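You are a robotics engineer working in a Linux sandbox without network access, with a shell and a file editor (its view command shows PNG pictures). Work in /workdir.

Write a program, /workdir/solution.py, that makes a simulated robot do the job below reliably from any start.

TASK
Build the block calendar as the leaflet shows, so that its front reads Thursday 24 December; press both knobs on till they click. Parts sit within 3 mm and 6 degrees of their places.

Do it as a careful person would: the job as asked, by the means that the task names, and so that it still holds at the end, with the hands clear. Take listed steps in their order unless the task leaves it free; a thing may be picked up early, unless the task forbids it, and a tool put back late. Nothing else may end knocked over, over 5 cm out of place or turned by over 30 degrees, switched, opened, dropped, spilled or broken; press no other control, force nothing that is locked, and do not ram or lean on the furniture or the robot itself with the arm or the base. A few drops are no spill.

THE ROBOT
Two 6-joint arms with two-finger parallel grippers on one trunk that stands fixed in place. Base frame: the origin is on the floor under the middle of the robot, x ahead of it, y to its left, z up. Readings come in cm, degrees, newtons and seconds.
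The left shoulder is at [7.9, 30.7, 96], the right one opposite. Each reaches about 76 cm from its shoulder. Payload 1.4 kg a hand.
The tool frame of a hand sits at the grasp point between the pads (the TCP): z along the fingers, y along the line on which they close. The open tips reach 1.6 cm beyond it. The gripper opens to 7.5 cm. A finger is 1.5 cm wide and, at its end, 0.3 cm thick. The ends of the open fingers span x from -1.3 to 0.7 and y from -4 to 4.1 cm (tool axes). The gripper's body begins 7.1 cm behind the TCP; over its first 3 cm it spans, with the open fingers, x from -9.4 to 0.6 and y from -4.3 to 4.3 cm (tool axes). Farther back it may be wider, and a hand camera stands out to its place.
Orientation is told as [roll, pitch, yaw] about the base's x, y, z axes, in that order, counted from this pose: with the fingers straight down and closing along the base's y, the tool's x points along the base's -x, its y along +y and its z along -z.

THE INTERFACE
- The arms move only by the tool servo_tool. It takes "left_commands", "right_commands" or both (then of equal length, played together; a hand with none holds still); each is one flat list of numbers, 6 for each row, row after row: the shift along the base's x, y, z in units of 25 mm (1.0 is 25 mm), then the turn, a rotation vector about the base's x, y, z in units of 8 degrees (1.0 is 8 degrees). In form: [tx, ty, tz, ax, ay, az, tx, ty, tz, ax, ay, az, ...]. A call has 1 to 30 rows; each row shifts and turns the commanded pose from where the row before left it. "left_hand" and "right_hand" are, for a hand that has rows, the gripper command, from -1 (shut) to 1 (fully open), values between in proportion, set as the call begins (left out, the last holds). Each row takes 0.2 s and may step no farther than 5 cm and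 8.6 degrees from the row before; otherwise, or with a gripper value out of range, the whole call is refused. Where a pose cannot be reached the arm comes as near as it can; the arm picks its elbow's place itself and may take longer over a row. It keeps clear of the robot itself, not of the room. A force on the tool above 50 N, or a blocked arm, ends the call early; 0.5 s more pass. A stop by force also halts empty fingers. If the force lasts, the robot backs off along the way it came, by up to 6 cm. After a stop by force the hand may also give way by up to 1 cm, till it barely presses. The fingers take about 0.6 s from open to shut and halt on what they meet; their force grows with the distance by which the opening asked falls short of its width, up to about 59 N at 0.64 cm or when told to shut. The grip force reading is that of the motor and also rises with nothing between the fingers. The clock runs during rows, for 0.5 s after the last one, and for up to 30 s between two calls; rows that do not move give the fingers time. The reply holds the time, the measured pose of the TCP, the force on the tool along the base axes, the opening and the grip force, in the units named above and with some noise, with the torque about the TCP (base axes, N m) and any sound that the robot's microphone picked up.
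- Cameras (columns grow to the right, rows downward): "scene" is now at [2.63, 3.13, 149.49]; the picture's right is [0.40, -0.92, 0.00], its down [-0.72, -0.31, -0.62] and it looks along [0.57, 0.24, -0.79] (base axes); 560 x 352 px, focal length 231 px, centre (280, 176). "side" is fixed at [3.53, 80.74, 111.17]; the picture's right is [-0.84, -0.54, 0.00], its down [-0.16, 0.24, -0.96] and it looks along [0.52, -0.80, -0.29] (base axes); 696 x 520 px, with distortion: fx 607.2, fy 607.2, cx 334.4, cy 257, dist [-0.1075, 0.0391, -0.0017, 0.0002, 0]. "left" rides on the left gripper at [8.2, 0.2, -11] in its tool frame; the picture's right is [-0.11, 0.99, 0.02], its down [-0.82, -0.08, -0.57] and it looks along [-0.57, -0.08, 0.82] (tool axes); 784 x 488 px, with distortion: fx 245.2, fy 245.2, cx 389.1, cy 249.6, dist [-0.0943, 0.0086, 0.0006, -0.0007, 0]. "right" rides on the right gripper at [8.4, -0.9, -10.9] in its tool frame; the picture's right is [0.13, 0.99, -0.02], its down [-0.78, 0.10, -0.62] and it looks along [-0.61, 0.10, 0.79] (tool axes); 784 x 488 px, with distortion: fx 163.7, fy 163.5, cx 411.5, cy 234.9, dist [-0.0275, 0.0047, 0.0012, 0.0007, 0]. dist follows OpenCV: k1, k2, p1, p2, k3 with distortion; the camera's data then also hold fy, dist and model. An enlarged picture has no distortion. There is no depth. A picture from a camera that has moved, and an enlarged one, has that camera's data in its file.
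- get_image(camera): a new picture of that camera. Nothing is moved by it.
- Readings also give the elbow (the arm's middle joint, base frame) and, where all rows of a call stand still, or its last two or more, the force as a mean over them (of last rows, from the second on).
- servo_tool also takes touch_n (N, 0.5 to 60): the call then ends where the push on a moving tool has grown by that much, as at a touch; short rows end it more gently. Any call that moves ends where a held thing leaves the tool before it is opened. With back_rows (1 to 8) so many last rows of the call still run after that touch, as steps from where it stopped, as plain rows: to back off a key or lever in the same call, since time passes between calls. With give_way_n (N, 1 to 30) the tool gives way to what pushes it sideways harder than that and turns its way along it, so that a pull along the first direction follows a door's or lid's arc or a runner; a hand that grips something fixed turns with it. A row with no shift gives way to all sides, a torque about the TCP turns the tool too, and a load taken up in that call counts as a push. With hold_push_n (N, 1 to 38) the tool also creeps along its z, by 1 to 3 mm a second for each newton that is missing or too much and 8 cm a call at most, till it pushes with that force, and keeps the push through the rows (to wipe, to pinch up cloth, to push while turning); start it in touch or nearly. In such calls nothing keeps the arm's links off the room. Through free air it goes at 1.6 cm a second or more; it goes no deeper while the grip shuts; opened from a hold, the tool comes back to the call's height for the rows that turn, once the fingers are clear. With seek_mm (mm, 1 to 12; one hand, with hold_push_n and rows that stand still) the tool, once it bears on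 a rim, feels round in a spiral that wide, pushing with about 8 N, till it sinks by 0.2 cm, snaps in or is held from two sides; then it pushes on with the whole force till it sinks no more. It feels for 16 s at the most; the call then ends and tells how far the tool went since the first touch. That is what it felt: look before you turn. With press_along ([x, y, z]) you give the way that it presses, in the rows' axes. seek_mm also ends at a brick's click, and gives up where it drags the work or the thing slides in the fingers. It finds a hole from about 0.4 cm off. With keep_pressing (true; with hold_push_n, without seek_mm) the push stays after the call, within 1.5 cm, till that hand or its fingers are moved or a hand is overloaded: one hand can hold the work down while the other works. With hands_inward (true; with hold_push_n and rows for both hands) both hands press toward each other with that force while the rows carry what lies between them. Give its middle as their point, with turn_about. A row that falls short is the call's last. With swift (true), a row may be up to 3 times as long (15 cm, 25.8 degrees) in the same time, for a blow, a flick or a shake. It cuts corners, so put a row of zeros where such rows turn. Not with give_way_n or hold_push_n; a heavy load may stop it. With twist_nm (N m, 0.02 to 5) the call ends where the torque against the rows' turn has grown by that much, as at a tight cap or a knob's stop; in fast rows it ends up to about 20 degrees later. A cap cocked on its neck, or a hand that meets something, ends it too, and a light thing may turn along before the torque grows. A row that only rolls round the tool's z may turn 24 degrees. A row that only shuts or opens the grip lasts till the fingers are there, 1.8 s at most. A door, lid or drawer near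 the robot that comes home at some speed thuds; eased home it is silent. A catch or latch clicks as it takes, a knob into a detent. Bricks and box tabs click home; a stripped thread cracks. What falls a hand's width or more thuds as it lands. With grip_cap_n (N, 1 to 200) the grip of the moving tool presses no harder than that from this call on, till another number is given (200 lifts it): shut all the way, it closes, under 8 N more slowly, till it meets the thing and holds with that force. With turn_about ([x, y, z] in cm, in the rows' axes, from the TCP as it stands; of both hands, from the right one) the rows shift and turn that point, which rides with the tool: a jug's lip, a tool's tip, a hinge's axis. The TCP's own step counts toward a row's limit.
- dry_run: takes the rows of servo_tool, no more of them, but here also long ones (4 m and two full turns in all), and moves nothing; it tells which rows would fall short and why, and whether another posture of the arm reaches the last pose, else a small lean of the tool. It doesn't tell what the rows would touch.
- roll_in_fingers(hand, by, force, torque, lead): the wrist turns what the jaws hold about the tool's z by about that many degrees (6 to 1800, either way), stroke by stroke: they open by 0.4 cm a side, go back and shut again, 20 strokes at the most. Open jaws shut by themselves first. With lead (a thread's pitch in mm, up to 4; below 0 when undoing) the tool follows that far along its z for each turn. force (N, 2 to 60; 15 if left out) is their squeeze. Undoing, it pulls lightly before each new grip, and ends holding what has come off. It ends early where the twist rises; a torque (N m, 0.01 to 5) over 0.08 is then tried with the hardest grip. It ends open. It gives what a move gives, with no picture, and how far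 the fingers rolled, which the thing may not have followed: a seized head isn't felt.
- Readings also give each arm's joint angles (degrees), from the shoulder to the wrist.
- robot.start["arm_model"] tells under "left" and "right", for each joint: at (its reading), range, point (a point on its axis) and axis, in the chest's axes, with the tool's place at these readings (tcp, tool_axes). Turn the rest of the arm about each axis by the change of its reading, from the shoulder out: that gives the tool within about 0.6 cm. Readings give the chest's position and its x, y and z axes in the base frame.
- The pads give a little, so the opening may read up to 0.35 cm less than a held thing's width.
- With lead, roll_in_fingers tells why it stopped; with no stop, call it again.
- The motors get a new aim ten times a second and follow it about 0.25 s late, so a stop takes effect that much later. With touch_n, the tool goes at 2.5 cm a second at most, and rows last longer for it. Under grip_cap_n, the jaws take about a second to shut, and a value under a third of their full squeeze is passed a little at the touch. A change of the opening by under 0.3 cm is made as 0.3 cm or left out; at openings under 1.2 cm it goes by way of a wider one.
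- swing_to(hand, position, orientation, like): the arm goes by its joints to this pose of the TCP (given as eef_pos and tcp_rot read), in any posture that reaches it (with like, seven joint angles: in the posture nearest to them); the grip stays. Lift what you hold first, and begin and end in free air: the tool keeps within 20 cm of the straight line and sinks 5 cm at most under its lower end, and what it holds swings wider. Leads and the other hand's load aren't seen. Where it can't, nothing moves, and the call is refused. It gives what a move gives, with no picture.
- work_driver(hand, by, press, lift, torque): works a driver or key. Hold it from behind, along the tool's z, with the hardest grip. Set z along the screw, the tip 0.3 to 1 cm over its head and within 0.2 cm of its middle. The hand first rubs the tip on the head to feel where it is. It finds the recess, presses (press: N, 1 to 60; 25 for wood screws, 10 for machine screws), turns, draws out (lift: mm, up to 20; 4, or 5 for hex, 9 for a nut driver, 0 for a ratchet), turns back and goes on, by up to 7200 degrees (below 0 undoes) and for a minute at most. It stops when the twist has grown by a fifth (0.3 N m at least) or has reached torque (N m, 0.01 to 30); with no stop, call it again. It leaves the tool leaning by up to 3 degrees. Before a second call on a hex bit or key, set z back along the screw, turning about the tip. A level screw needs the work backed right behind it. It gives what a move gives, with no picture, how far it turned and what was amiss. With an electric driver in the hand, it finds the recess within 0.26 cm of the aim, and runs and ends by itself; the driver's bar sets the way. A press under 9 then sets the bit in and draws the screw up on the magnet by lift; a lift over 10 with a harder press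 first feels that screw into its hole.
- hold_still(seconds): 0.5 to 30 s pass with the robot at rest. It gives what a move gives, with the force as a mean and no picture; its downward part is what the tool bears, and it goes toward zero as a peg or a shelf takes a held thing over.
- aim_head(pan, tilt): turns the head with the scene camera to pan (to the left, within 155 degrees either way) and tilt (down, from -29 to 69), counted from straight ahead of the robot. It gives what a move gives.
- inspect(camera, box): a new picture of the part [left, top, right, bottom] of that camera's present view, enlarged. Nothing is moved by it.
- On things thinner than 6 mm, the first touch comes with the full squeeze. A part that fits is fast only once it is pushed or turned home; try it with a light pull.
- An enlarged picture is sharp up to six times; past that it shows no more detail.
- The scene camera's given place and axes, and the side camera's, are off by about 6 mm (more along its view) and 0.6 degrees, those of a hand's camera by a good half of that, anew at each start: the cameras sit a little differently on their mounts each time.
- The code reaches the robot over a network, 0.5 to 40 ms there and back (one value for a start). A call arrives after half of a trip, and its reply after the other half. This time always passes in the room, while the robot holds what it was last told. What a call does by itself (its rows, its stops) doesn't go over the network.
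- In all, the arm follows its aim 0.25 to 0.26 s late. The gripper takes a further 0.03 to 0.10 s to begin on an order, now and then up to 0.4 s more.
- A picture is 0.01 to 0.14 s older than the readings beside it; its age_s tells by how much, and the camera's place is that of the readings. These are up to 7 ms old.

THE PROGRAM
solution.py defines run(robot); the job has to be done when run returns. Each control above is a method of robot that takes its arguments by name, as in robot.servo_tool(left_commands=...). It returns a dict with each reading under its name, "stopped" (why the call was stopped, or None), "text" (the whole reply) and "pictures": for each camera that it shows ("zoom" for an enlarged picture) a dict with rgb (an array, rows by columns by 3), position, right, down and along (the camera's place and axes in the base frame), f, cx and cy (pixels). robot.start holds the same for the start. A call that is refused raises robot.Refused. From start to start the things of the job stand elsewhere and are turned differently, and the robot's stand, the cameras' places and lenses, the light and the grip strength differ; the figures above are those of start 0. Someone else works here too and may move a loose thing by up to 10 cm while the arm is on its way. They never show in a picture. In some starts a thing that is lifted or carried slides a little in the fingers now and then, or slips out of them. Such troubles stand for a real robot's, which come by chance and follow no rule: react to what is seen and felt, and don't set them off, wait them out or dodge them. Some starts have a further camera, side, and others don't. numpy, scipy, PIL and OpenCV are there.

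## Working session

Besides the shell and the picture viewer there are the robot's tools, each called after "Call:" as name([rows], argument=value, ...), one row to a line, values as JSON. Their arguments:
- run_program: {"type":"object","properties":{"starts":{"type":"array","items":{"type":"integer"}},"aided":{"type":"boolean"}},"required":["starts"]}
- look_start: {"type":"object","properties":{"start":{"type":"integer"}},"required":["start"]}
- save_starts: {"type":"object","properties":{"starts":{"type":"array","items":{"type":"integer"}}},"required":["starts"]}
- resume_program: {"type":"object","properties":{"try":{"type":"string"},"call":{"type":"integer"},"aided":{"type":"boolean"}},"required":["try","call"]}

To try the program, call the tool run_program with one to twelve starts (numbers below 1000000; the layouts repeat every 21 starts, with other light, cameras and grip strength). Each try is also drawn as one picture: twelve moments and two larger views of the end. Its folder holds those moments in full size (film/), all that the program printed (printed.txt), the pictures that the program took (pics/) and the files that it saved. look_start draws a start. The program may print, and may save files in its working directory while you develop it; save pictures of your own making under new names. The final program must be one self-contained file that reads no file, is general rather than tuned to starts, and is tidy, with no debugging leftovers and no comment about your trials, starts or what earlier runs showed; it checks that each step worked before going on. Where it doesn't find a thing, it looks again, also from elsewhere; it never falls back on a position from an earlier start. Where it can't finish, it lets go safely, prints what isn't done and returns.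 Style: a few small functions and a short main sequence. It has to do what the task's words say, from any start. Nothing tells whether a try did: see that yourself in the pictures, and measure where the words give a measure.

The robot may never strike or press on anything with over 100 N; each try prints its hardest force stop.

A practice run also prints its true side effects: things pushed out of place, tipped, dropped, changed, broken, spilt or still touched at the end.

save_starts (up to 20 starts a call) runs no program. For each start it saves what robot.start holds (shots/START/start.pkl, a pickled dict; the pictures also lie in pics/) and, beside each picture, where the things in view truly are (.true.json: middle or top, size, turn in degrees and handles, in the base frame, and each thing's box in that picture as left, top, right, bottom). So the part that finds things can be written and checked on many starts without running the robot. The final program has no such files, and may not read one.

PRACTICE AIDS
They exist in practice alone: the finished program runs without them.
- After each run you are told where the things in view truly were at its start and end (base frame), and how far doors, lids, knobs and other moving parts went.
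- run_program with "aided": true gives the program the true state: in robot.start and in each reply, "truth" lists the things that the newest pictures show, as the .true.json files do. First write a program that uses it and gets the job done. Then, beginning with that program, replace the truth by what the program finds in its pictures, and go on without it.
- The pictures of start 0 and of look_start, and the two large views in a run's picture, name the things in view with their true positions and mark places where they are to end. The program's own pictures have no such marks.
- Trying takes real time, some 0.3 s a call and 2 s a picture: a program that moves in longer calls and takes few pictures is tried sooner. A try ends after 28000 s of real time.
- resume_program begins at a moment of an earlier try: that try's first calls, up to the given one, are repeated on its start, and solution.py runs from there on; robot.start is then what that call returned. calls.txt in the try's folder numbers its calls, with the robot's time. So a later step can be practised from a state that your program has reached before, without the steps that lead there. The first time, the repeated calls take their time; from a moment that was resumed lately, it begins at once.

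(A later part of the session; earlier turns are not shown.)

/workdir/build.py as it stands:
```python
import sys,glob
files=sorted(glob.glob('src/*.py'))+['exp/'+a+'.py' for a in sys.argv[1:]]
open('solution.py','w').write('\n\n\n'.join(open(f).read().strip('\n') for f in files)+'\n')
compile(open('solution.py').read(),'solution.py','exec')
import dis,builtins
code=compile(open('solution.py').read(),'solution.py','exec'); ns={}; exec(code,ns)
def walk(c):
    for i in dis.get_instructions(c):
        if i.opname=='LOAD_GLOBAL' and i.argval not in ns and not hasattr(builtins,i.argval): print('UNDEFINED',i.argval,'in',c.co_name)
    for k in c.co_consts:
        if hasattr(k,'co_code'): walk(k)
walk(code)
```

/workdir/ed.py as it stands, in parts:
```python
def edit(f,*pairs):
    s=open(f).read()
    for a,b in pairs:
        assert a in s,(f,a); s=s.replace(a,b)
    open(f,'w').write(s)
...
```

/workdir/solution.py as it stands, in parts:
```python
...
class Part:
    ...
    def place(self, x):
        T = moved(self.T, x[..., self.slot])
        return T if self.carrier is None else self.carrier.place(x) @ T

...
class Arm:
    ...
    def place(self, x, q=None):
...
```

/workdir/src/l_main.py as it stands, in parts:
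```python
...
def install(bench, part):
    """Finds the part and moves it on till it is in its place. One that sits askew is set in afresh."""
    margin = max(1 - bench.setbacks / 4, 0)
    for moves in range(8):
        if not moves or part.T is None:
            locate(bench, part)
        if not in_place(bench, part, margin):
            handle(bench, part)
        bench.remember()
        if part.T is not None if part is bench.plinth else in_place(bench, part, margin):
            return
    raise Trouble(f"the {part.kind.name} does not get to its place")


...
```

```bash
cd /workdir && cat src/j_plan.py; grep -A25 "hand's way" runs/050_start72/log.txt | cut -c1-200 | head -50
```

```text
# ---------------------------------------------------------------- planning grips and places

HOVER = 4.5         # how far above a grip or a place the hand stops to look
HANDLING = 4.0      # what one more pick and place costs in a plan

Move = collections.namedtuple("Move", "arm grip width release rest")


def grips_of(bench, kind):
    """Tool poses in the part's axes at which the hand can hold it, with their widths and risks."""
    found = []
    for (axis, point, width, risk), side in itertools.product(kind.grips, (-1, 1)):
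        T = pose(np.multiply(point, bench.scale))
        ahead = X if axis[2] else -Z
        T[:3, :3] = np.stack([np.cross(side * axis, ahead), side * axis, ahead], 1)
        grips = T @ pose(turn=np.outer(rad(np.arange(0, 360, 7.5)), Y)) @ pose((-0.1, 0, -kind.depth))
        hand = apply(grips, hand_balls(width * bench.scale + 0.6)[0]) / bench.scale
        fits = apply(bench.sized(inv(grips)), kind.shape.corners)[..., 2].min(-1) > -5.3
        fits &= kind.shape.distance(hand).min(-1) > 0.2
        found += [(grip, width * bench.scale, risk) for grip in grips[fits]]
    return [np.array(column) for column in zip(*found)]


def wide(width):
    """How far the fingers open to take a thing of this width."""
    return np.minimum(width + 1.6, 7.5)


def strain(bench, space, tools, widths):
    """For each arm, how awkward it is to come down to these tool poses; infinite where it cannot."""
    costs = np.full((len(bench.arms), *tools.shape[:-2]), np.inf)
    widths = np.broadcast_to(widths, tools.shape[:-2])
    middles, radii = hand_balls(0)
    radii = radii + 0.06 * norm(middles * (1, 0, 1) - (0, 0, 1.6))
    for width in np.unique(widths):
        chosen = (widths == width) & (tools[..., 2, 2] < -0.3)
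        low = (tools[chosen][:, 2, :3] @ hand_balls(width + 0.4)[0].T - radii).min(-1) + tools[chosen][:, 2, 3]
        chosen[chosen] = low > bench.table + 0.03
        T = tools[chosen]
        for arm, cost in zip(bench.arms, costs):
            if len(T):
                q, room = arm.solve(T)
                room = np.minimum(room, arm.solve(above(T, HOVER))[1])
                clear = np.zeros(len(T))
                if (room > rad(6)).any():
                    clear[room > rad(6)] = space.clearance(arm, q[room > rad(6)], wide(width))
                awkward = 2 * (1 + T[:, 2, 2]) + 3 * np.exp(-np.maximum(room, 0) / rad(10)) + 3 * np.exp(-clear / 0.6)
                cost[chosen] = np.where(clear > 0.2, awkward + 0.2 * np.abs(q[:, 5]) + np.abs(T[:, 2, 1]), np.inf)
    return costs


def grip_costs(bench, space, kind, poses, grips, widths):
    """The strain of each grip (arms, poses, grips), on the best of the part's like sides, and which that is."""
    grips = spins(kind.symmetry)[:, None] @ grips
    costs = np.concatenate([strain(bench, space, some[:, None, None] @ grips, widths)
                            for some in np.array_split(poses, 1 + len(poses) * grips.size // 2000000)], 1)
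    return costs.min(2), costs.argmin(2)


def elbow_room(bench, space):
    """For each cell of the map, how far it is from things and from the end of the bare table."""
    return np.minimum(space.field[0], cv2.distanceTransform(np.uint8(bench.bare), cv2.DIST_L2, 5) * CELL)


def spare_room(bench, room, part, poses):
    """How much bare table the part has round it at these poses."""
    points = np.concatenate([part.shape.edges[::3, 0], part.shape.solids[0].corners])
    return room[cells_of(apply(bench.sized(poses), points))].min(-1)


def free_spots(bench, room, radius, count, apart):
    """Places with this much bare table round them, the handiest first."""
    cells = np.argwhere(room > radius)
    points = place_of(cells)
    reach = np.array([norm(points - arm.chain.points[0, :2]) for arm in bench.arms])
    merit = np.minimum(room[tuple(cells.T)], radius + 5) - 0.4 * np.abs(reach.min(0) - 38) - 0.25 * reach.max(0)
    merit[points[:, 0] < 24] = -np.inf
    spots = []
    while len(spots) < count and np.isfinite(merit).any():
        spots.append(np.append(points[merit.argmax()], 0))
        merit[norm(points - spots[-1][:2]) < apart] = -np.inf
    return np.array(spots).reshape(-1, 3)


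def home_pose(bench, home):
    return bench.plinth.pose @ pose(np.multiply(home, bench.scale))


def seat_pose(bench, kind, home):
    """The pose in which the part is let go at its place."""
    edge = pose(-kind.shape.size * (0, 0.5, 0.5) * bench.scale)
    return home_pose(bench, home) @ edge @ pose(turn=rad(kind.home_lean) * X) @ inv(edge)


def headroom(bench, part, home):
    """How far above its place the part is carried to pass over the calendar."""
    top = max(bench.corners(other)[:, 2].max() for other in bench.built() if other is not part)
    bottom = bench.corners(part, seat_pose(bench, part.kind, home))[:, 2].min()
    return max(top - bottom, part.kind.entry * bench.scale) + 2.5


def descent(bench, part, home):
    """The part's poses at its place and on the way down to it."""
    heights = [0, max(headroom(bench, part, home) - HOVER, part.kind.entry)]
    return above(seat_pose(bench, part.kind, home), heights)


def fouls(bench, part, tools, widths):
    """Whether, at these tool poses, a finger's slanted edge comes down on a neighbour that is flush with the part."""
    (tip, near, _), (root, far, _) = FINGER[0], FINGER[3]
    edges = apply(tools, np.linspace((near, 0, tip), (far, 0, root), 60) + (widths / 2 - 0.15)[:, None, None] * Y)
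    return np.any([bench.distance(other, edges).min(-1) < 0.02 for other in bench.built() if other is not part], 0)


def seating_costs(bench, part, home, grips, widths, risks):
    """For each arm and grip, how awkward it is to set the part in. It has to be held by its front and back."""
    poses = descent(bench, part, home)
    costs = grip_costs(bench, Space(bench, [part, *bench.built()]), part.kind, poses, grips, widths)[0].max(1)
    square = (np.abs(grips[:, 1, 1]) > 0.9) & (grips[:, 2, 2] < -0.9) & (risks == 0)
    return costs + np.where(square & ~fouls(bench, part, poses[0] @ grips, widths), 20 * (1 + grips[:, 2, 2]), np.inf)


def plan_part(bench, part, home):
    """The first move of the easiest way home, by way of the table if need be. Its release is None if it gets there."""
    kind, space = part.kind, Space(bench, [part])
    grips, widths, risks = grips_of(bench, kind)
    around = Space(bench, bench.built()) if part.carrier else space
    taking, sides = grip_costs(bench, around, kind, part.pose[None], grips, widths)
    seating = seating_costs(bench, part, home, grips, widths, risks)
    onward, releases = seating, [None]
    spots = free_spots(bench, elbow_room(bench, space), norm(kind.shape.size[:2]) / 2 + 1.5, 10, 7)
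    if (taking[:, 0] + seating).min() > HANDLING + 2 and len(spots):
        leans = pose(turn=rad([0 * X, *kind.leans, *np.negative(kind.leans)]))
        turned_at = (pose(spots)[:, None] @ spins(12)).reshape(-1, 1, 1, 4, 4)
        releases = bench.grounded(part, turned_at @ leans @ kind.rests[:, None]).reshape(-1, len(leans), 4, 4)
        costs = np.concatenate([strain(bench, space, some[:, :, None] @ grips, widths)
                                for some in np.split(releases, len(spots))], 1)
        extra = HANDLING + risks + 7 * norm(gap(leans[0], leans))[:, None] ** 2
        for _ in range(3):
            by_table = costs + extra + (costs[:, :, 0] + onward[:, None]).min((0, 2))[:, None, None]
            onward = np.minimum(seating, by_table.min((1, 2)))
    total = taking[:, 0] + onward + bench.whim(onward.shape)
    if not np.isfinite(total.min()):
        return None
    a, g = np.unravel_index(total.argmin(), total.shape)
    side = spins(kind.symmetry)[sides[a, 0, g]]
    if seating[a, g] <= onward[a, g]:
        return Move(bench.arms[a], side @ grips[g], widths[g], None, None)
    spot, lean = np.unravel_index(by_table[a, :, :, g].argmin(), releases.shape[:2])
    return Move(bench.arms[a], side @ grips[g], widths[g], *(releases[spot, [lean, 0]] @ inv(side)))


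def site_costs(bench, space, sites):
    """How hard it is to build on the plinth at these poses. It is best if both arms reach and it faces the robot."""
    post, weekday, knob = (bench.parts[k].kind for k in (1, 5, 7))
    seats = [above(seat_pose(bench, kind, home) @ pose(kind.depth * Z), height)
             for kind, height in ((post, 0), (weekday, 0), (weekday, 7), (knob, 0)) for home in kind.homes]
    tools = sites[:, None, None] @ (inv(bench.plinth.pose) @ seats)[:, None] @ spins(2) @ pose(turn=np.pi * Y)
    costs = strain(bench, space, tools, 4.2).min(3).max(2)
    return 3 * costs.min(0) + 3 * np.minimum(costs.max(0), 3.5) + (1 - sites[:, 0, 1])


def plan_plinth(bench):
    """The move that brings the plinth to the best site. Its arm is None if the plinth stands well as it is."""
    part, space = bench.plinth, Space(bench, [bench.plinth])
    grips, widths, risks = grips_of(bench, part.kind)
    taking = grip_costs(bench, space, part.kind, part.pose[None], grips, widths)[0]
    taking += risks + bench.whim(taking.shape)
    room = elbow_room(bench, space)
    sites = bench.grounded(part, (pose(free_spots(bench, room, 5.5, 60, 3))[:, None] @ spins(24)).reshape(-1, 4, 4))
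    spare = spare_room(bench, room, part, sites)
    sites, spare = sites[spare > 1.5], spare[spare > 1.5]
    building = site_costs(bench, Space(bench, bench.parts), np.concatenate([[part.pose], sites]))
    total = taking + grip_costs(bench, space, part.kind, sites, grips, widths)[0]
    total = 0.5 * total + (building[1:] + 6 * np.exp(-spare / 2))[:, None]
    if np.isfinite(building[0]) and building[0] < total.min(initial=np.inf) + 2:
        return Move(None, None, None, None, None)
    if not np.isfinite(total.min(initial=np.inf)):
        return None
    a, site, g = np.unravel_index(total.argmin(), total.shape)
    return Move(bench.arms[a], grips[g], widths[g], sites[site], sites[site])


def tools_at(tips, back=0.0):
    """For each place of the fingertips, tool poses that lean every way and stand so far back from it."""
    leans = np.array([20 * Y, 35 * Y, 25 * X, 40 * X, 50 * X, 57 * X])
    leans = pose(turn=rad([0 * X, *leans, *-leans]))
    tools = spins(24)[:, None] @ leans @ pose((-0.3, 0, 1.6 + back), np.pi * Y)
    return pose(tips)[..., None, :, :] @ tools.reshape(-1, 4, 4)


def least(costs, lack):
    """The index of the least cost."""
    if not np.isfinite(costs).any():
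        raise Trouble(lack)
    return np.unravel_index(costs.argmin(), costs.shape)


def plan_drag(bench, part):
    """The drag through its middle after which the part is easiest to take: the arm, its first pose and the shift."""
    space, middle = Space(bench, [part]), part.pose[:3, 3]
    contacts, along = Solid(bench.corners(part)).outline(middle + 1e3 * Z, 80)
    contacts[:, 2], ways = bench.table + 0.6, unit((middle - contacts) * (1, 1, 0))
    square = np.abs(dot(ways, along)) < 0.6
    tools = tools_at((contacts - 1.1 * ways)[square])
    hooking = strain(bench, space, tools, 0.0)
    easiest = np.hstack(np.argsort(hooking + bench.whim(hooking.shape))[..., :6])
    tools = np.take_along_axis(tools, easiest[..., None, None], 1)
    shifts = pose(ways[square, None] * np.arange(0, 11, 2)[:, None])
    dragging = np.maximum.accumulate(strain(bench, space, shifts[:, :, None] @ tools[:, None], 0.0), 2)
    ends = shifts @ part.pose
    spare = spare_room(bench, elbow_room(bench, space), part, ends)
    taking = grip_costs(bench, space, part.kind, ends.reshape(-1, 4, 4), *grips_of(bench, part.kind)[:2])[0].min((0, 2))
    reach = np.min([norm(ends[..., :2, 3] - arm.chain.points[0, :2]) for arm in bench.arms], 0)
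    outcome = np.minimum(taking, 6).reshape(reach.shape) + 5 * np.exp(-spare)
    outcome += 0.6 * np.maximum(reach - 40, 0) + 0.1 * norm(ends[..., :2, 3] - (40, 0))
    useless = (outcome >= outcome[0, 0]) | (reach > max(reach[0, 0], 52))
    useless |= np.minimum.accumulate(spare, 1) < min(spare[0, 0], 0.5)
    a, way, length, tool = least(0.4 * dragging + np.where(useless, np.inf, outcome)[..., None],
                                 f"neither hand gets at the {part.kind.name}")
    return bench.arms[a], tools[way, tool], shifts[way, length]


def plan_setting_aside(bench, arm):
    """The handiest pose on the table for the part that the hand holds."""
    part, space = arm.held, Space(bench)
    spots = free_spots(bench, elbow_room(bench, space), part.shape.size.max() / 2 + 1.5, 20, 6)
    rests = bench.grounded(part, (pose(spots)[:, None, None] @ spins(12)[:, None] @ part.kind.rests).reshape(-1, 4, 4))
    releases = touchdown(bench, arm, rests)
    costs = strain(bench, space, holding_at(arm, releases), arm.opening)[bench.arms.index(arm)]
    return rests[least(costs + 20 * (releases - rests)[:, 2, 3], f"there is no room for the {part.kind.name}")]


def holding_at(arm, T):
    """The tool pose that brings the held part to this pose."""
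    return T @ inv(arm.held.pose) @ arm.pose


def touchdown(bench, arm, T):
    """This pose of the held part, raised or lowered till the part or a finger is on the table."""
    T = bench.grounded(arm.held, T)
    lowest = apply(holding_at(arm, T), hand_balls(arm.opening)[0])[..., 2].min(-1)
    return above(T, np.maximum(bench.table + 0.15 - lowest, 0))


def route(bench, arm, goal):
    """Postures that take the arm and what it holds to the goal, clear of all things."""
    chain, chance, space = arm.chain, np.random.default_rng(0), Space(bench)
    ends = np.array([arm.q, goal])
    lifts = np.repeat([0, 3, 6, 10, 15, 22, 30], 20)
    vias = chain.inverse(pose(lifts[:, None, None] * Z) @ chain.forward(ends))[0]
    stray = np.tile(np.linspace(0, 1, 20), 7)[:, None, None] * chance.random((len(vias), 2, 1))
    vias += stray * ((PARKED - vias) * (0, 1, 1, 1, 1, 0) + chance.normal(size=vias.shape) * rad([15, 8, 8, 8, 8, 30]))
    vias = np.clip(vias, chain.limits[:, 0] + rad([5, 5, 30, 5, 5, 5]), chain.limits[:, 1] - rad(5))
    stops = np.insert(vias, [0, 2], ends, axis=1)
    q = np.hstack([np.linspace(stops[:, k], stops[:, k + 1], count, axis=1) for k, count in enumerate((12, 36, 12))])
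    middles, radii = arm.balls(q, arm.opening)
    tools = chain.forward(q)
    if arm.held:
        load = apply(inv(arm.pose), bench.corners(arm.held))
        load = chance.dirichlet(np.full(len(load), 0.6 / len(load)), 60) @ load
        middles, radii = np.concatenate([middles, apply(tools, load)], -2), np.append(radii, np.full(len(load), 0.3))
    clear = (np.minimum(space.distance(middles), middles[..., 2] - bench.table) - radii).min(-1)
    tips = tools[..., :3, 3]
    wanted = np.minimum(2.5, np.minimum(*(clear[:, [k]] + 0.3 * norm(tips - tips[:, [k]]) for k in (0, -1))))
    lack = np.maximum(wanted - clear, 0).max(1)
    best = np.argmin(norm(np.diff(stops, axis=1)).sum(1) + 4 * lack)
    if lack[best] > 1.8:
        raise Trouble(f"the {arm.name} arm has no clear way")
    return stops[best, 1:]


Setback: something is in the right hand's way
> free_hands [] call 630 t=658
> survey ['weekday bar'] call 633 t=663
      v636 s plinth      False m0.76 sh0.42 chi4 [ 1.01 -0.85  0.49] [0.  0.  0.2]
      v636 s weekday bar True m0.99 sh0.39 chi2 [ 0.7  -0.6   0.34] [ 0.2 -0.  -0.5]
      v636 s post        True m0.90 sh0.73 chi9 [ 0.33 -0.29  0.04] [-0.1  0.1  0.4]
      v636 s post        True m0.91 sh0.92 chi3 [ 0.14 -0.19  0.05] [ 0.1 -0.2 -1. ]
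      v636 s red cube    True m0.87 sh0.81 chi1 [ 0.08 -0.01 -0.08] [-3.5 -1.7  0.5]
      v636 s green cube  True m0.91 sh0.85 chi1 [ 0.02  0.01 -0.13] [-3.3 -1.8  0.9]
      v637 s rail        True m0.90 sh1.00 chi0 [ 0.01 -0.    0.02] [ 0. -0.  0.]
      v638 s knob        True m0.96 sh1.00 chi0 [0.02 0.   0.34] [-0.   0.3  0.2]
      v639 s knob        True m0.96 sh1.00 chi0 [0.07 0.   0.33] [-0.2 -0.2 -0. ]
      v640 s month bar   True m0.89 sh1.00 chi0 [-0.   -0.01 -0.  ] [ 0.  -0.1 -0. ]
      v641 s post holder True m0.90 sh1.00 chi0 [ 0.01  0.   -0.05] [-0.1  0.   0.1]
   in place? True weekday bar [-0.    0.19 -0.21] [ 0.   1.9 -0.1]
   in place? True weekday bar [-0.    0.19 -0.21] [ 0.   1.9 -0.1]
> free_hands [] call 651 t=673
> survey ['rail'] call 653 t=674
      v654 s plinth      True m0.94 sh0.60 chi1 [ 0.05 -0.04  0.  ] [ 0.1 -0.  -0. ]
      v654 s weekday bar True m0.97 sh0.69 chi1 [-0.04  0.03 -0.05] [ 0.8  0.5 -1.1]
      v654 s post        True m0.89 sh0.74 chi0 [-0.01 -0.03 -0.02] [ 0.1 -0.1  0.1]
      v654 s post        True m0.90 sh0.92 chi0 [-0.02 -0.02  0.01] [ 0.   0.2 -0. ]
      v654 s red cube    True m0.88 sh0.81 chi0 [ 0.02 -0.01 -0.02] [-3.  -2.7  1.1]
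      v654 s green cube  True m0.91 sh0.84 chi1 [ 0.01  0.02 -0.14] [-3.4 -1.3  0.8]
      v655 s rail        True m0.89 sh1.00 chi0 [ 0.01 -0.    0.02] [ 0. -0.  0.]
      v656 s knob        True m0.96 sh1.00 chi0 [0.02 0.01 0.3 ] [-0.   0.2  0.1]
```

```bash
cd /workdir && cat src/d_parts.py
```

```text
# ---------------------------------------------------------------- the kit, at its nominal size
# A part's axes are those of the finished calendar: x to the reader's right, y to the back, z up.

POST_X, ROW_Y = 5.43, 1.41
UPRIGHT, FACE_DOWN, UPSIDE_DOWN, FACE_UP = ROLLS = pose(turn=np.outer(range(4), X) * np.pi / 2)
ON_END = pose(turn=np.outer((-1, 1), Y) * np.pi / 2)
SIDES = np.concatenate([ROLLS, ON_END])


def spins(count):
    return pose(turn=np.outer(range(count), Z) * 2 * np.pi / count)


def plinth_shape():
    shape = Shape([box(14.04, (-1.24, 4.06), 2.58), box(14.04, (-4.06, -1.24), (-1.29, -0.52))])
    shape.pocket((-POST_X, ROW_Y, 1.29), 1.28, 3.26)
    shape.pocket((POST_X, ROW_Y, 1.29), 1.28, 3.26)
    shape.pocket((0, ROW_Y, 1.29), 8.93, 4.68)
    shape.pocket((0, -2.73, -0.52), 8.82, 2.22)
    return shape


def post_shape():
    pin = turned((0.4, 1.2), (0.4, 3.82), (0.24, 3.98))
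    return Shape([box(1.4, 4.2, (-2.55, 1.76)), box(1, 3, (-3.96, -2.55))], 0.11, [pin])


def rail_shape():
    ridges = [box(8.4, (y - 0.155, y + 0.155), (0.465, 0.725)) for y in (-1.28, 1.28)]
    shape = Shape([box(13.64, 4.2, (-0.725, 0.465)), *ridges])
    for x in (-POST_X, POST_X):
        shape.hole((x, 0, 0.465), 0.48, Z)
        shape.hole((x, 0, -0.725), 0.48, -Z)
    return shape


def knob_shape():
    shape = Shape(rounded=[turned((0.72, -1.04), (0.85, -0.58), (0.82, 0.46), (0.49, 0.88), (0.01, 1.06))])
    shape.hole((0, 0, -0.94), 0.43, -Z, 32)
    return shape


def holder_shape():
    shape = Shape([box(11.1, 5.3, 2.06)])
    for x in (-2.78, 2.78):
        shape.pocket((x, 0, 1.03), 1.28, 3.26)
    return shape


# The print on the faces as bitmaps: 16 rows of 16 for a figure, 8 rows of 96 for a word.
GLYPHS = {
    "0": "018007e00e700e700e701e781e781e781e781e781e780e700e700e7007e00000",
    "1": "008003c00fc00bc003c003c003c003c003c003c003c003c003c003c007e00ff0",
    "2": "01000fe00870087000780070007000e000e001c0030006000c001ff81ff80000",
    "3": "00000fe008f008700070007000e003c001f0007000780038107818701fe00000",
    "4": "0070007000f001f001f00370067004700c7018701ff81ff81ff8007000700070",
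    "5": "0fe00ff00ff008000800080008000fe00070007800380038187818701fe00780",
    "6": "00c003f006300e100e001e001fc01ff01c701c781c381e380e380e7007e00000",
    "7": "08001ff81ff0183010300060006000c000c001c0018003800300070006000000",
    "8": "000007e00e700e701e780e700e7007e00e701e701c381c381c380e700ff00000",
    "DECEMBER":
        "0000000000000000000000001fe1ee1fc7f9e0f3d8fd1fc00e39c0380700f1f39c701c700e39c4700720b973dc721c70"
        "0e39cc7007309e738e721fc00e39c13827088c718e709ce01fe1ee0fc7d9c0f3fc7b9e38000000000000000000000000",
    "FRIDAY":
        "006f83cc01e1e400783e1c00001c11e3c1c1c780781e1800001c01e1c1c1c1c09c0f3000001c41e3c1c1c1c19e07e000"
        "001f41ff01c1c1c3cf03c000001c01e781c1c1c20703c000001c01e1c1c1c3840383c000003c00e0e3c3dc0c02c1c000",
    "NOVEMBER":
        "0000000000000000000000001e0c773e1ffcf03ffc7f1fe00789c38e11847878c6380e300dc9c1c621c85cb8cc380e30"
        "0cf9c1c741f84f38e73f0ee00439c383c1824638c3300e700e107f0183fc6219f63f0f38000000000000000000000000",
    "OCTOBER":
        "0000000000000000000000000f3c1c37ff8e387bc7fc7fc01c0e781038bc1c71c70078e01c0e700038381e7f879078e0"
        "1c0e700038381e79e7907f801c0e7810383c1c70e70079c00f1c1c30780e3879e7fe78f0000000000000000000000000",
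    "SATURDAY":
        "0000000000000000000000000cc0e13f9e19e61fe01c1c30180170181c18c30e383e0e201f0138181c18c30e1c270740"
        "03c238181c18ee0e1c7f838010641c180c10c70e1883838018cc0e3c07f1e39e7181c380000000000000000000000000",
    "SEPTEMBER":
        "0000000000000000000000000f9fe7e7fefe381cfe3f8fe0189c273c62e03c3ce7384e701f1e873860e43e5cfe390e70"
        "03dc87e060e4379ce3390fe010dc270060e1331ce3b84e701f1fe700f0ff303cfe3fce38000000000000000000000000",
    "SUNDAY":
        "00fe3e0ef819f3000e07838001821c0c3e1870f01f03830003c01c0c3f1870703781c60001fc1c0427d870782380fc00"
        "003f1c0421f870787fc0780000071c0c20f8707081e0700003060e18203870e180e0700001f803e07800f301c1818c00",
    "THURSDAY":
        "0000000000000000000000001dedc3de1dee0ec7b00e1e301185c38e08e398071c160e2001c1e78e08e71f870e2707c0"
        "01c1c38e08ee03e70c6f838001c1c38e18e710671c41c38003c1e7c7e0f3bf8ff881ebc0000000000000000000000000",
}
FACES = np.array([(X, Z), (X, Y), (-X, Z), (X, -Y), (Y, Z), (-Y, Z)])       # the right and the up of each face's print

Lettering = collections.namedtuple("Lettering", "points normals turns inks")


def strokes(bitmaps):
    """The bitmaps without their grain and without broad glare."""
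    soft = ndimage.gaussian_filter(bitmaps, (0.6, 0.8), axes=(-2, -1))
    return soft - ndimage.gaussian_filter(soft, 1.7, axes=(-2, -1))


def lettered(size, ink, words):
    """A block with light (1) or dark (-1) print on its front, top, back, bottom, right and left."""
    shape, words = Shape([box(*size)], 0.105), words.split()
    rows, columns, height, width = (16, 16, 3.2, 3.2) if words[0].isdigit() else (8, 96, 1.2, 7.6)
    v, u = np.meshgrid(height * (0.5 - (np.arange(rows) + 0.5) / rows),
                       width * ((np.arange(columns) + 0.5) / columns - 0.5), indexing="ij")
    normals = np.cross(FACES[:len(words), 0], FACES[:len(words), 1])
    points = np.stack([u, v], -1) @ FACES[:len(words), None] + normals[:, None, None] * size / 2
    bits = np.unpackbits(np.frombuffer(bytes.fromhex("".join(GLYPHS[word] for word in words)), np.uint8))
    turns = (spins(4)[:, None] @ SIDES).reshape(-1, 4, 4)
    turns = np.array([T for T in turns if np.allclose(abs(T[:3, :3]) @ size, size)])
    inks = ink * np.float32(bits)[KDTree(points.reshape(-1, 3)).query(apply(inv(turns)[:, None, None], points))[1]]
    shape.lettering = Lettering(points, normals, turns, strokes(inks))
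    return shape


@dataclasses.dataclass
class Kind:
    name: str
    shape: Shape
    colour: tuple               # how much redder, bluer and brighter than the table it is, as logarithms
    grips: list                 # the line on which the fingers close, the point between them, the width, the risk
    depth: float                # how far beyond the TCP that point is held
    rests: np.ndarray           # how it may be put on the table
    homes: tuple = ()           # its places on the plinth
    entry: float = 0.0          # how far above its place it meets the parts that guide it
    slack: float = 0.0          # how far short of its place it may stop and still be well within its guide
    symmetry: int = 1           # how many turns about z look the same
    leans: tuple = ()           # turns out of a rest (axis times degrees) from which it drops back into it
    tumbles: tuple = ()         # further turns in which it may lie after a fall
    home_lean: float = 0.0      # a forward lean at its place that keeps the rear finger off the cubes
    aside: float = 0.0          # how far to the right of its place it has most room to come down
    lookout: float = 0.0        # how far before or behind its place it is first held, so as not to hide the calendar
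    clicks: bool = False


def kit():
    """The kinds of parts in the leaflet's order."""
    middle = np.zeros(3)
    cube = dict(grips=[(axis, middle, 4.2, 0) for axis in (Y, X, Z)], depth=2.1, rests=SIDES,
                leans=[degrees * axis for axis in (X, Y) for degrees in (15, 27)])
    bar = dict(grips=[(axis, x * X, 2.0, abs(x) / 5) for axis in (Y, Z) for x in (0, -2.8, 2.8)], depth=1.85,
               rests=ROLLS, leans=[28 * X], entry=0.35)
    post = [(Y, (x, 0, 0.6), 4.2, abs(x)) for x in (0, -0.3, 0.3)] + [(X, 0.6 * Z, 1.4, 0)]
    post += [(axis, 3.1 * Z, 0.8, 1.5) for axis in circle(12)[:6]]
    rail = [(Y, (x, 0, z), 4.2, abs(x) / 5 + risk) for x in (0, -5, 5) for z, risk in ((0.08, 0), (-0.25, 0.3))]
    rail += [(Z, (x, 0, -0.13), 1.19, 2) for x in (-5.5, 5.5)]
    knob = [(Y, middle, 1.67, 0), (Z, middle, 2.1, 0)]
    knob += [(unit(2 * Y + Z), -0.1 * Z, 2.03, 5), (unit(Y + 2 * Z), -0.1 * Z, 2.25, 5)]
    return [
        Kind("plinth", plinth_shape(), (0.27, -0.17, -0.9),
             [(Y, (x, ROW_Y, 0.6), 5.3, abs(x) / 5) for x in (0, -3, 3)], 1.0, ROLLS[:1]),
        Kind("post", post_shape(), (0.2, -0.31, -0.4), post, 1.0, np.array([UPRIGHT, *ON_END]),
             [(-POST_X, ROW_Y, 3.86), (POST_X, ROW_Y, 3.86)], entry=1.4, slack=0.25, symmetry=2, tumbles=[90 * X]),
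        Kind("red cube", lettered((4.2, 4.2, 4.2), 1, "2 0 7 1 8 6"), (0.95, 0.14, -1.1),
             homes=[(-2.19, ROW_Y, 3.1)], entry=0.3, aside=0.4, **cube),
        Kind("green cube", lettered((4.2, 4.2, 4.2), 1, "4 3 1 0 2 5"), (-0.5, -0.2, -0.6),
             homes=[(2.19, ROW_Y, 3.1)], entry=4.5, aside=0.18, **cube),
        Kind("weekday bar", lettered((8.44, 2, 2), -1, "THURSDAY FRIDAY SATURDAY SUNDAY"), (0, 0, -0.1),
             homes=[(0, -2.72, 0.11)], home_lean=12, **bar),
        Kind("rail", rail_shape(), (0.3, -0.15, -0.9), rail, 1.25, np.array([UPRIGHT, UPSIDE_DOWN, *ON_END]),
             [(0, ROW_Y, 6.36)], entry=2.2, symmetry=2, tumbles=[90 * X], lookout=5.0),
        Kind("knob", knob_shape(), (0.9, 0.14, -1.1), knob, 1.2, np.array([UPRIGHT, *ON_END, FACE_UP, FACE_DOWN]),
             [(-POST_X, ROW_Y, 7.88), (POST_X, ROW_Y, 7.88)], entry=1.0, slack=0.35, symmetry=24,
             leans=[8 * Y, 15 * Y], tumbles=[128 * X, 159 * X], clicks=True),
        Kind("month bar", lettered((8.44, 2, 2), 1, "DECEMBER SEPTEMBER OCTOBER NOVEMBER"), (-0.2, 0.33, -0.7),
             homes=[(0, ROW_Y, 7.83)], **bar),
    ]


def holder():
    """It lies among the parts, but does not belong to the calendar."""
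    return Kind("post holder", holder_shape(), (-0.24, 0.02, -0.2), [], 0, ROLLS)


# ---------------------------------------------------------------- the hand, in tool axes

# Sections of a finger from its tip back: z, the x of its slanted edge, its thickness.
FINGER = [(1.6, -0.46, 0.29), (0.26, -1.62, 0.52), (-1.2, -2.9, 0.79), (-3, -4.8, 1.5), (-4.3, -6.6, 2.0),
          (-5.4, -9.4, 2.45), (-6.7, -9.4, 2.45)]


def finger(sections, side, opening, count=2):
    return [(x, side * (opening / 2 + y), z)
            for z, back, thick in sections for x in np.linspace(back, 0.65, count) for y in (0, thick)]


def hand_solids(opening):
    """The two fingertips, then the rest of the hand."""
    fingers = [Solid(finger(sections, side, opening)) for sections in (FINGER[:3], FINGER[2:]) for side in (-1, 1)]
    return fingers + [box((-9.4, 0.7), max(8.6, opening + 5), (-8.8, -6)), box((-7.5, -1.4), 6, (-30, -8.8))]


def hand_balls(opening):
    """Middles and radii of balls that cover the hand and its camera."""
    balls = [(*point, 0) for side in (-1, 1) for point in finger(FINGER, side, opening, 3)]
    balls += [(x, y, -7.4, 1.3) for x in (-7.6, -4, -0.5) for y in (-3, 0, 3)]
    balls += [(-4.4, 0, -11, 4), (-4.4, 0, -16.6, 6.5), (1.5, 0, -12, 0.8), (5, 0, -12, 0.8), (8.4, 0, -11.6, 2)]
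    return np.array(balls)[:, :3], np.array(balls)[:, 3]
```

```bash
cd /workdir && python3 - <<'E'
from ed import *
edit('src/l_main.py',
('''    """Finds the part and moves it on till it is in its place. One that sits askew is set in afresh."""
    margin = max(1 - bench.setbacks / 4, 0)
''','''    """Finds the part and moves it on till it is in its place. One that sits askew is set in afresh, and so is one
    that only just passes, if there is room to take it."""
    margin = 0 if part.kind.home_lean else max(1 - bench.setbacks / 4, 0)
'''))
E
python3 build.py && cp -r src src_051 && cp solution.py solution_051.py && wc solution.py && head -40 solution.py && grep -n "open(\|pickle\|truth\|imwrite\|print(" solution.py; cat exp/ends.py; cat exp/endstat.py
```

```text
  2012  12127 100206 solution.py
"""Builds the block calendar, in the leaflet's order, so that its front reads Thursday 24 December.

The parts are found by fitting their edges and their print to enlarged pictures. One filter holds their poses along
with the errors of the arms and the cameras, so that each picture corrects both. A part that lies the wrong way up is
turned by way of the table. It is then lined up over its place by the hand's camera, lowered till it bears (a knob is
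pressed till it clicks) and looked at again. After a setback the hands are freed and the table is surveyed afresh.
"""

import collections
import contextlib
import dataclasses
import functools
import itertools

import cv2
import numpy as np
from scipy import ndimage
from scipy.linalg import block_diag
from scipy.spatial import ConvexHull, KDTree, QhullError
from scipy.spatial.transform import Rotation

X, Y, Z = np.eye(3)
rad = np.radians


# ---------------------------------------------------------------- poses (4 x 4, in cm and radians)

def pose(shift=(0, 0, 0), turn=(0, 0, 0)):
    """Poses from shifts and rotation vectors; both may be stacks."""
    shift, turn = np.broadcast_arrays(np.asarray(shift, float), np.asarray(turn, float))
    out = np.zeros(shift.shape[:-1] + (4, 4))
    out[..., :3, :3] = Rotation.from_rotvec(turn.reshape(-1, 3).copy()).as_matrix().reshape(shift.shape + (3,))
    out[..., :3, 3] = shift
    out[..., 3, 3] = 1
    return out


inv = np.linalg.inv


599:def read_print(view, lettering, T, hidden):
1052:            scores = read_print(view, part.shape.lettering, fit.T, self.screen(eye, part))
1092:                    heights = np.maximum(heights, footprint(corners) * (corners[:, 2].max() - self.table))
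1093:        chest = footprint(box((0, 15.8), 92, 0.1).corners)
1106:def footprint(points):
1155:    return footprint(box(x, y, 1).corners) > 0
1196:        self.top = ndimage.binary_erosion(footprint(place_of(np.argwhere(self.bare))), iterations=2)
1204:                hidden |= footprint(self.eye + rays * (self.bench.table - self.eye[2]) / rays[:, 2:])
1329:            and (not lettering or read_print(view, lettering, fit.T, hidden).max() > LEGIBLE))
1999:            print(f"Setback: {trouble}")
2012:    print(f"Not done: {', '.join(undone)}." if undone else "The calendar reads Thursday 24 December.")
"""Montage of the calendar in each run's last scene picture of it."""
import glob,sys,re,cv2,os,numpy as np
ims=[]
for d in sorted(sum([glob.glob(f'runs/{p}_start*') for p in sys.argv[1:]],[])):
    zs=sorted(glob.glob(d+'/pics/*_zoom.png'),key=lambda p:int(os.path.basename(p).split('_')[0]))[-14:]
    def red(p):
        im=cv2.imread(p).astype(float)+10; return ((im[...,2]>1.35*im[...,1])).mean()*(im.shape[1]!=784)
    import json
    zs=[z for z in zs if json.load(open(z[:-3]+'json'))['position'][2]>135]
    z=max(zs,key=lambda p:red(p)*json.load(open(p[:-3]+'json'))['f']**2); im=cv2.imread(z); h,w=im.shape[:2]
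    im=cv2.resize(np.uint8(255*(im[:,w//2-h//2:w//2+h//2]/255)**.6),(300,300),interpolation=cv2.INTER_AREA)
    cv2.putText(im,d[5:],(3,14),0,.5,(0,0,0),1); ims.append(im)
while len(ims)%4: ims.append(0*ims[0])
cv2.imwrite('tmp/a.png',np.vstack([np.hstack(ims[i:i+4]) for i in range(0,len(ims),4)]))
import glob,re,sys,collections,numpy as np
rows=collections.defaultdict(list)
for f in sorted(sum([glob.glob(f'runs/{p}_start*/log.txt') for p in sys.argv[1:]],[])):
    L=re.findall(r"in place\? (\w+) (.*?) \[(.*?)\] \[(.*?)\]",open(f).read()); first={}
    for ok,k,a,b in L[:-9]: first[k]=np.array(a.split(),float)
    for ok,k,a,b in L[-9:]: rows[k].append((f[5:8]+'/'+f.split('start')[1].split('/')[0],np.array(a.split(),float),first.get(k)))
for k,v in rows.items():
    m=np.array([x[1] for x in v]); n=np.linalg.norm(m[:,:2],axis=1)
    print(k,'mean',m.mean(0).round(2),'sd',m.std(0).round(2),'change',(m-[x[2] for x in v]).std(0).round(2),'>.15',(n>.15).sum(),'of',len(n))
    print('    ',*[f"{v[i][0]} {v[i][1]} (was {v[i][2][:2]})" for i in np.argsort(-n)[:5]],sep='\n    ')
```

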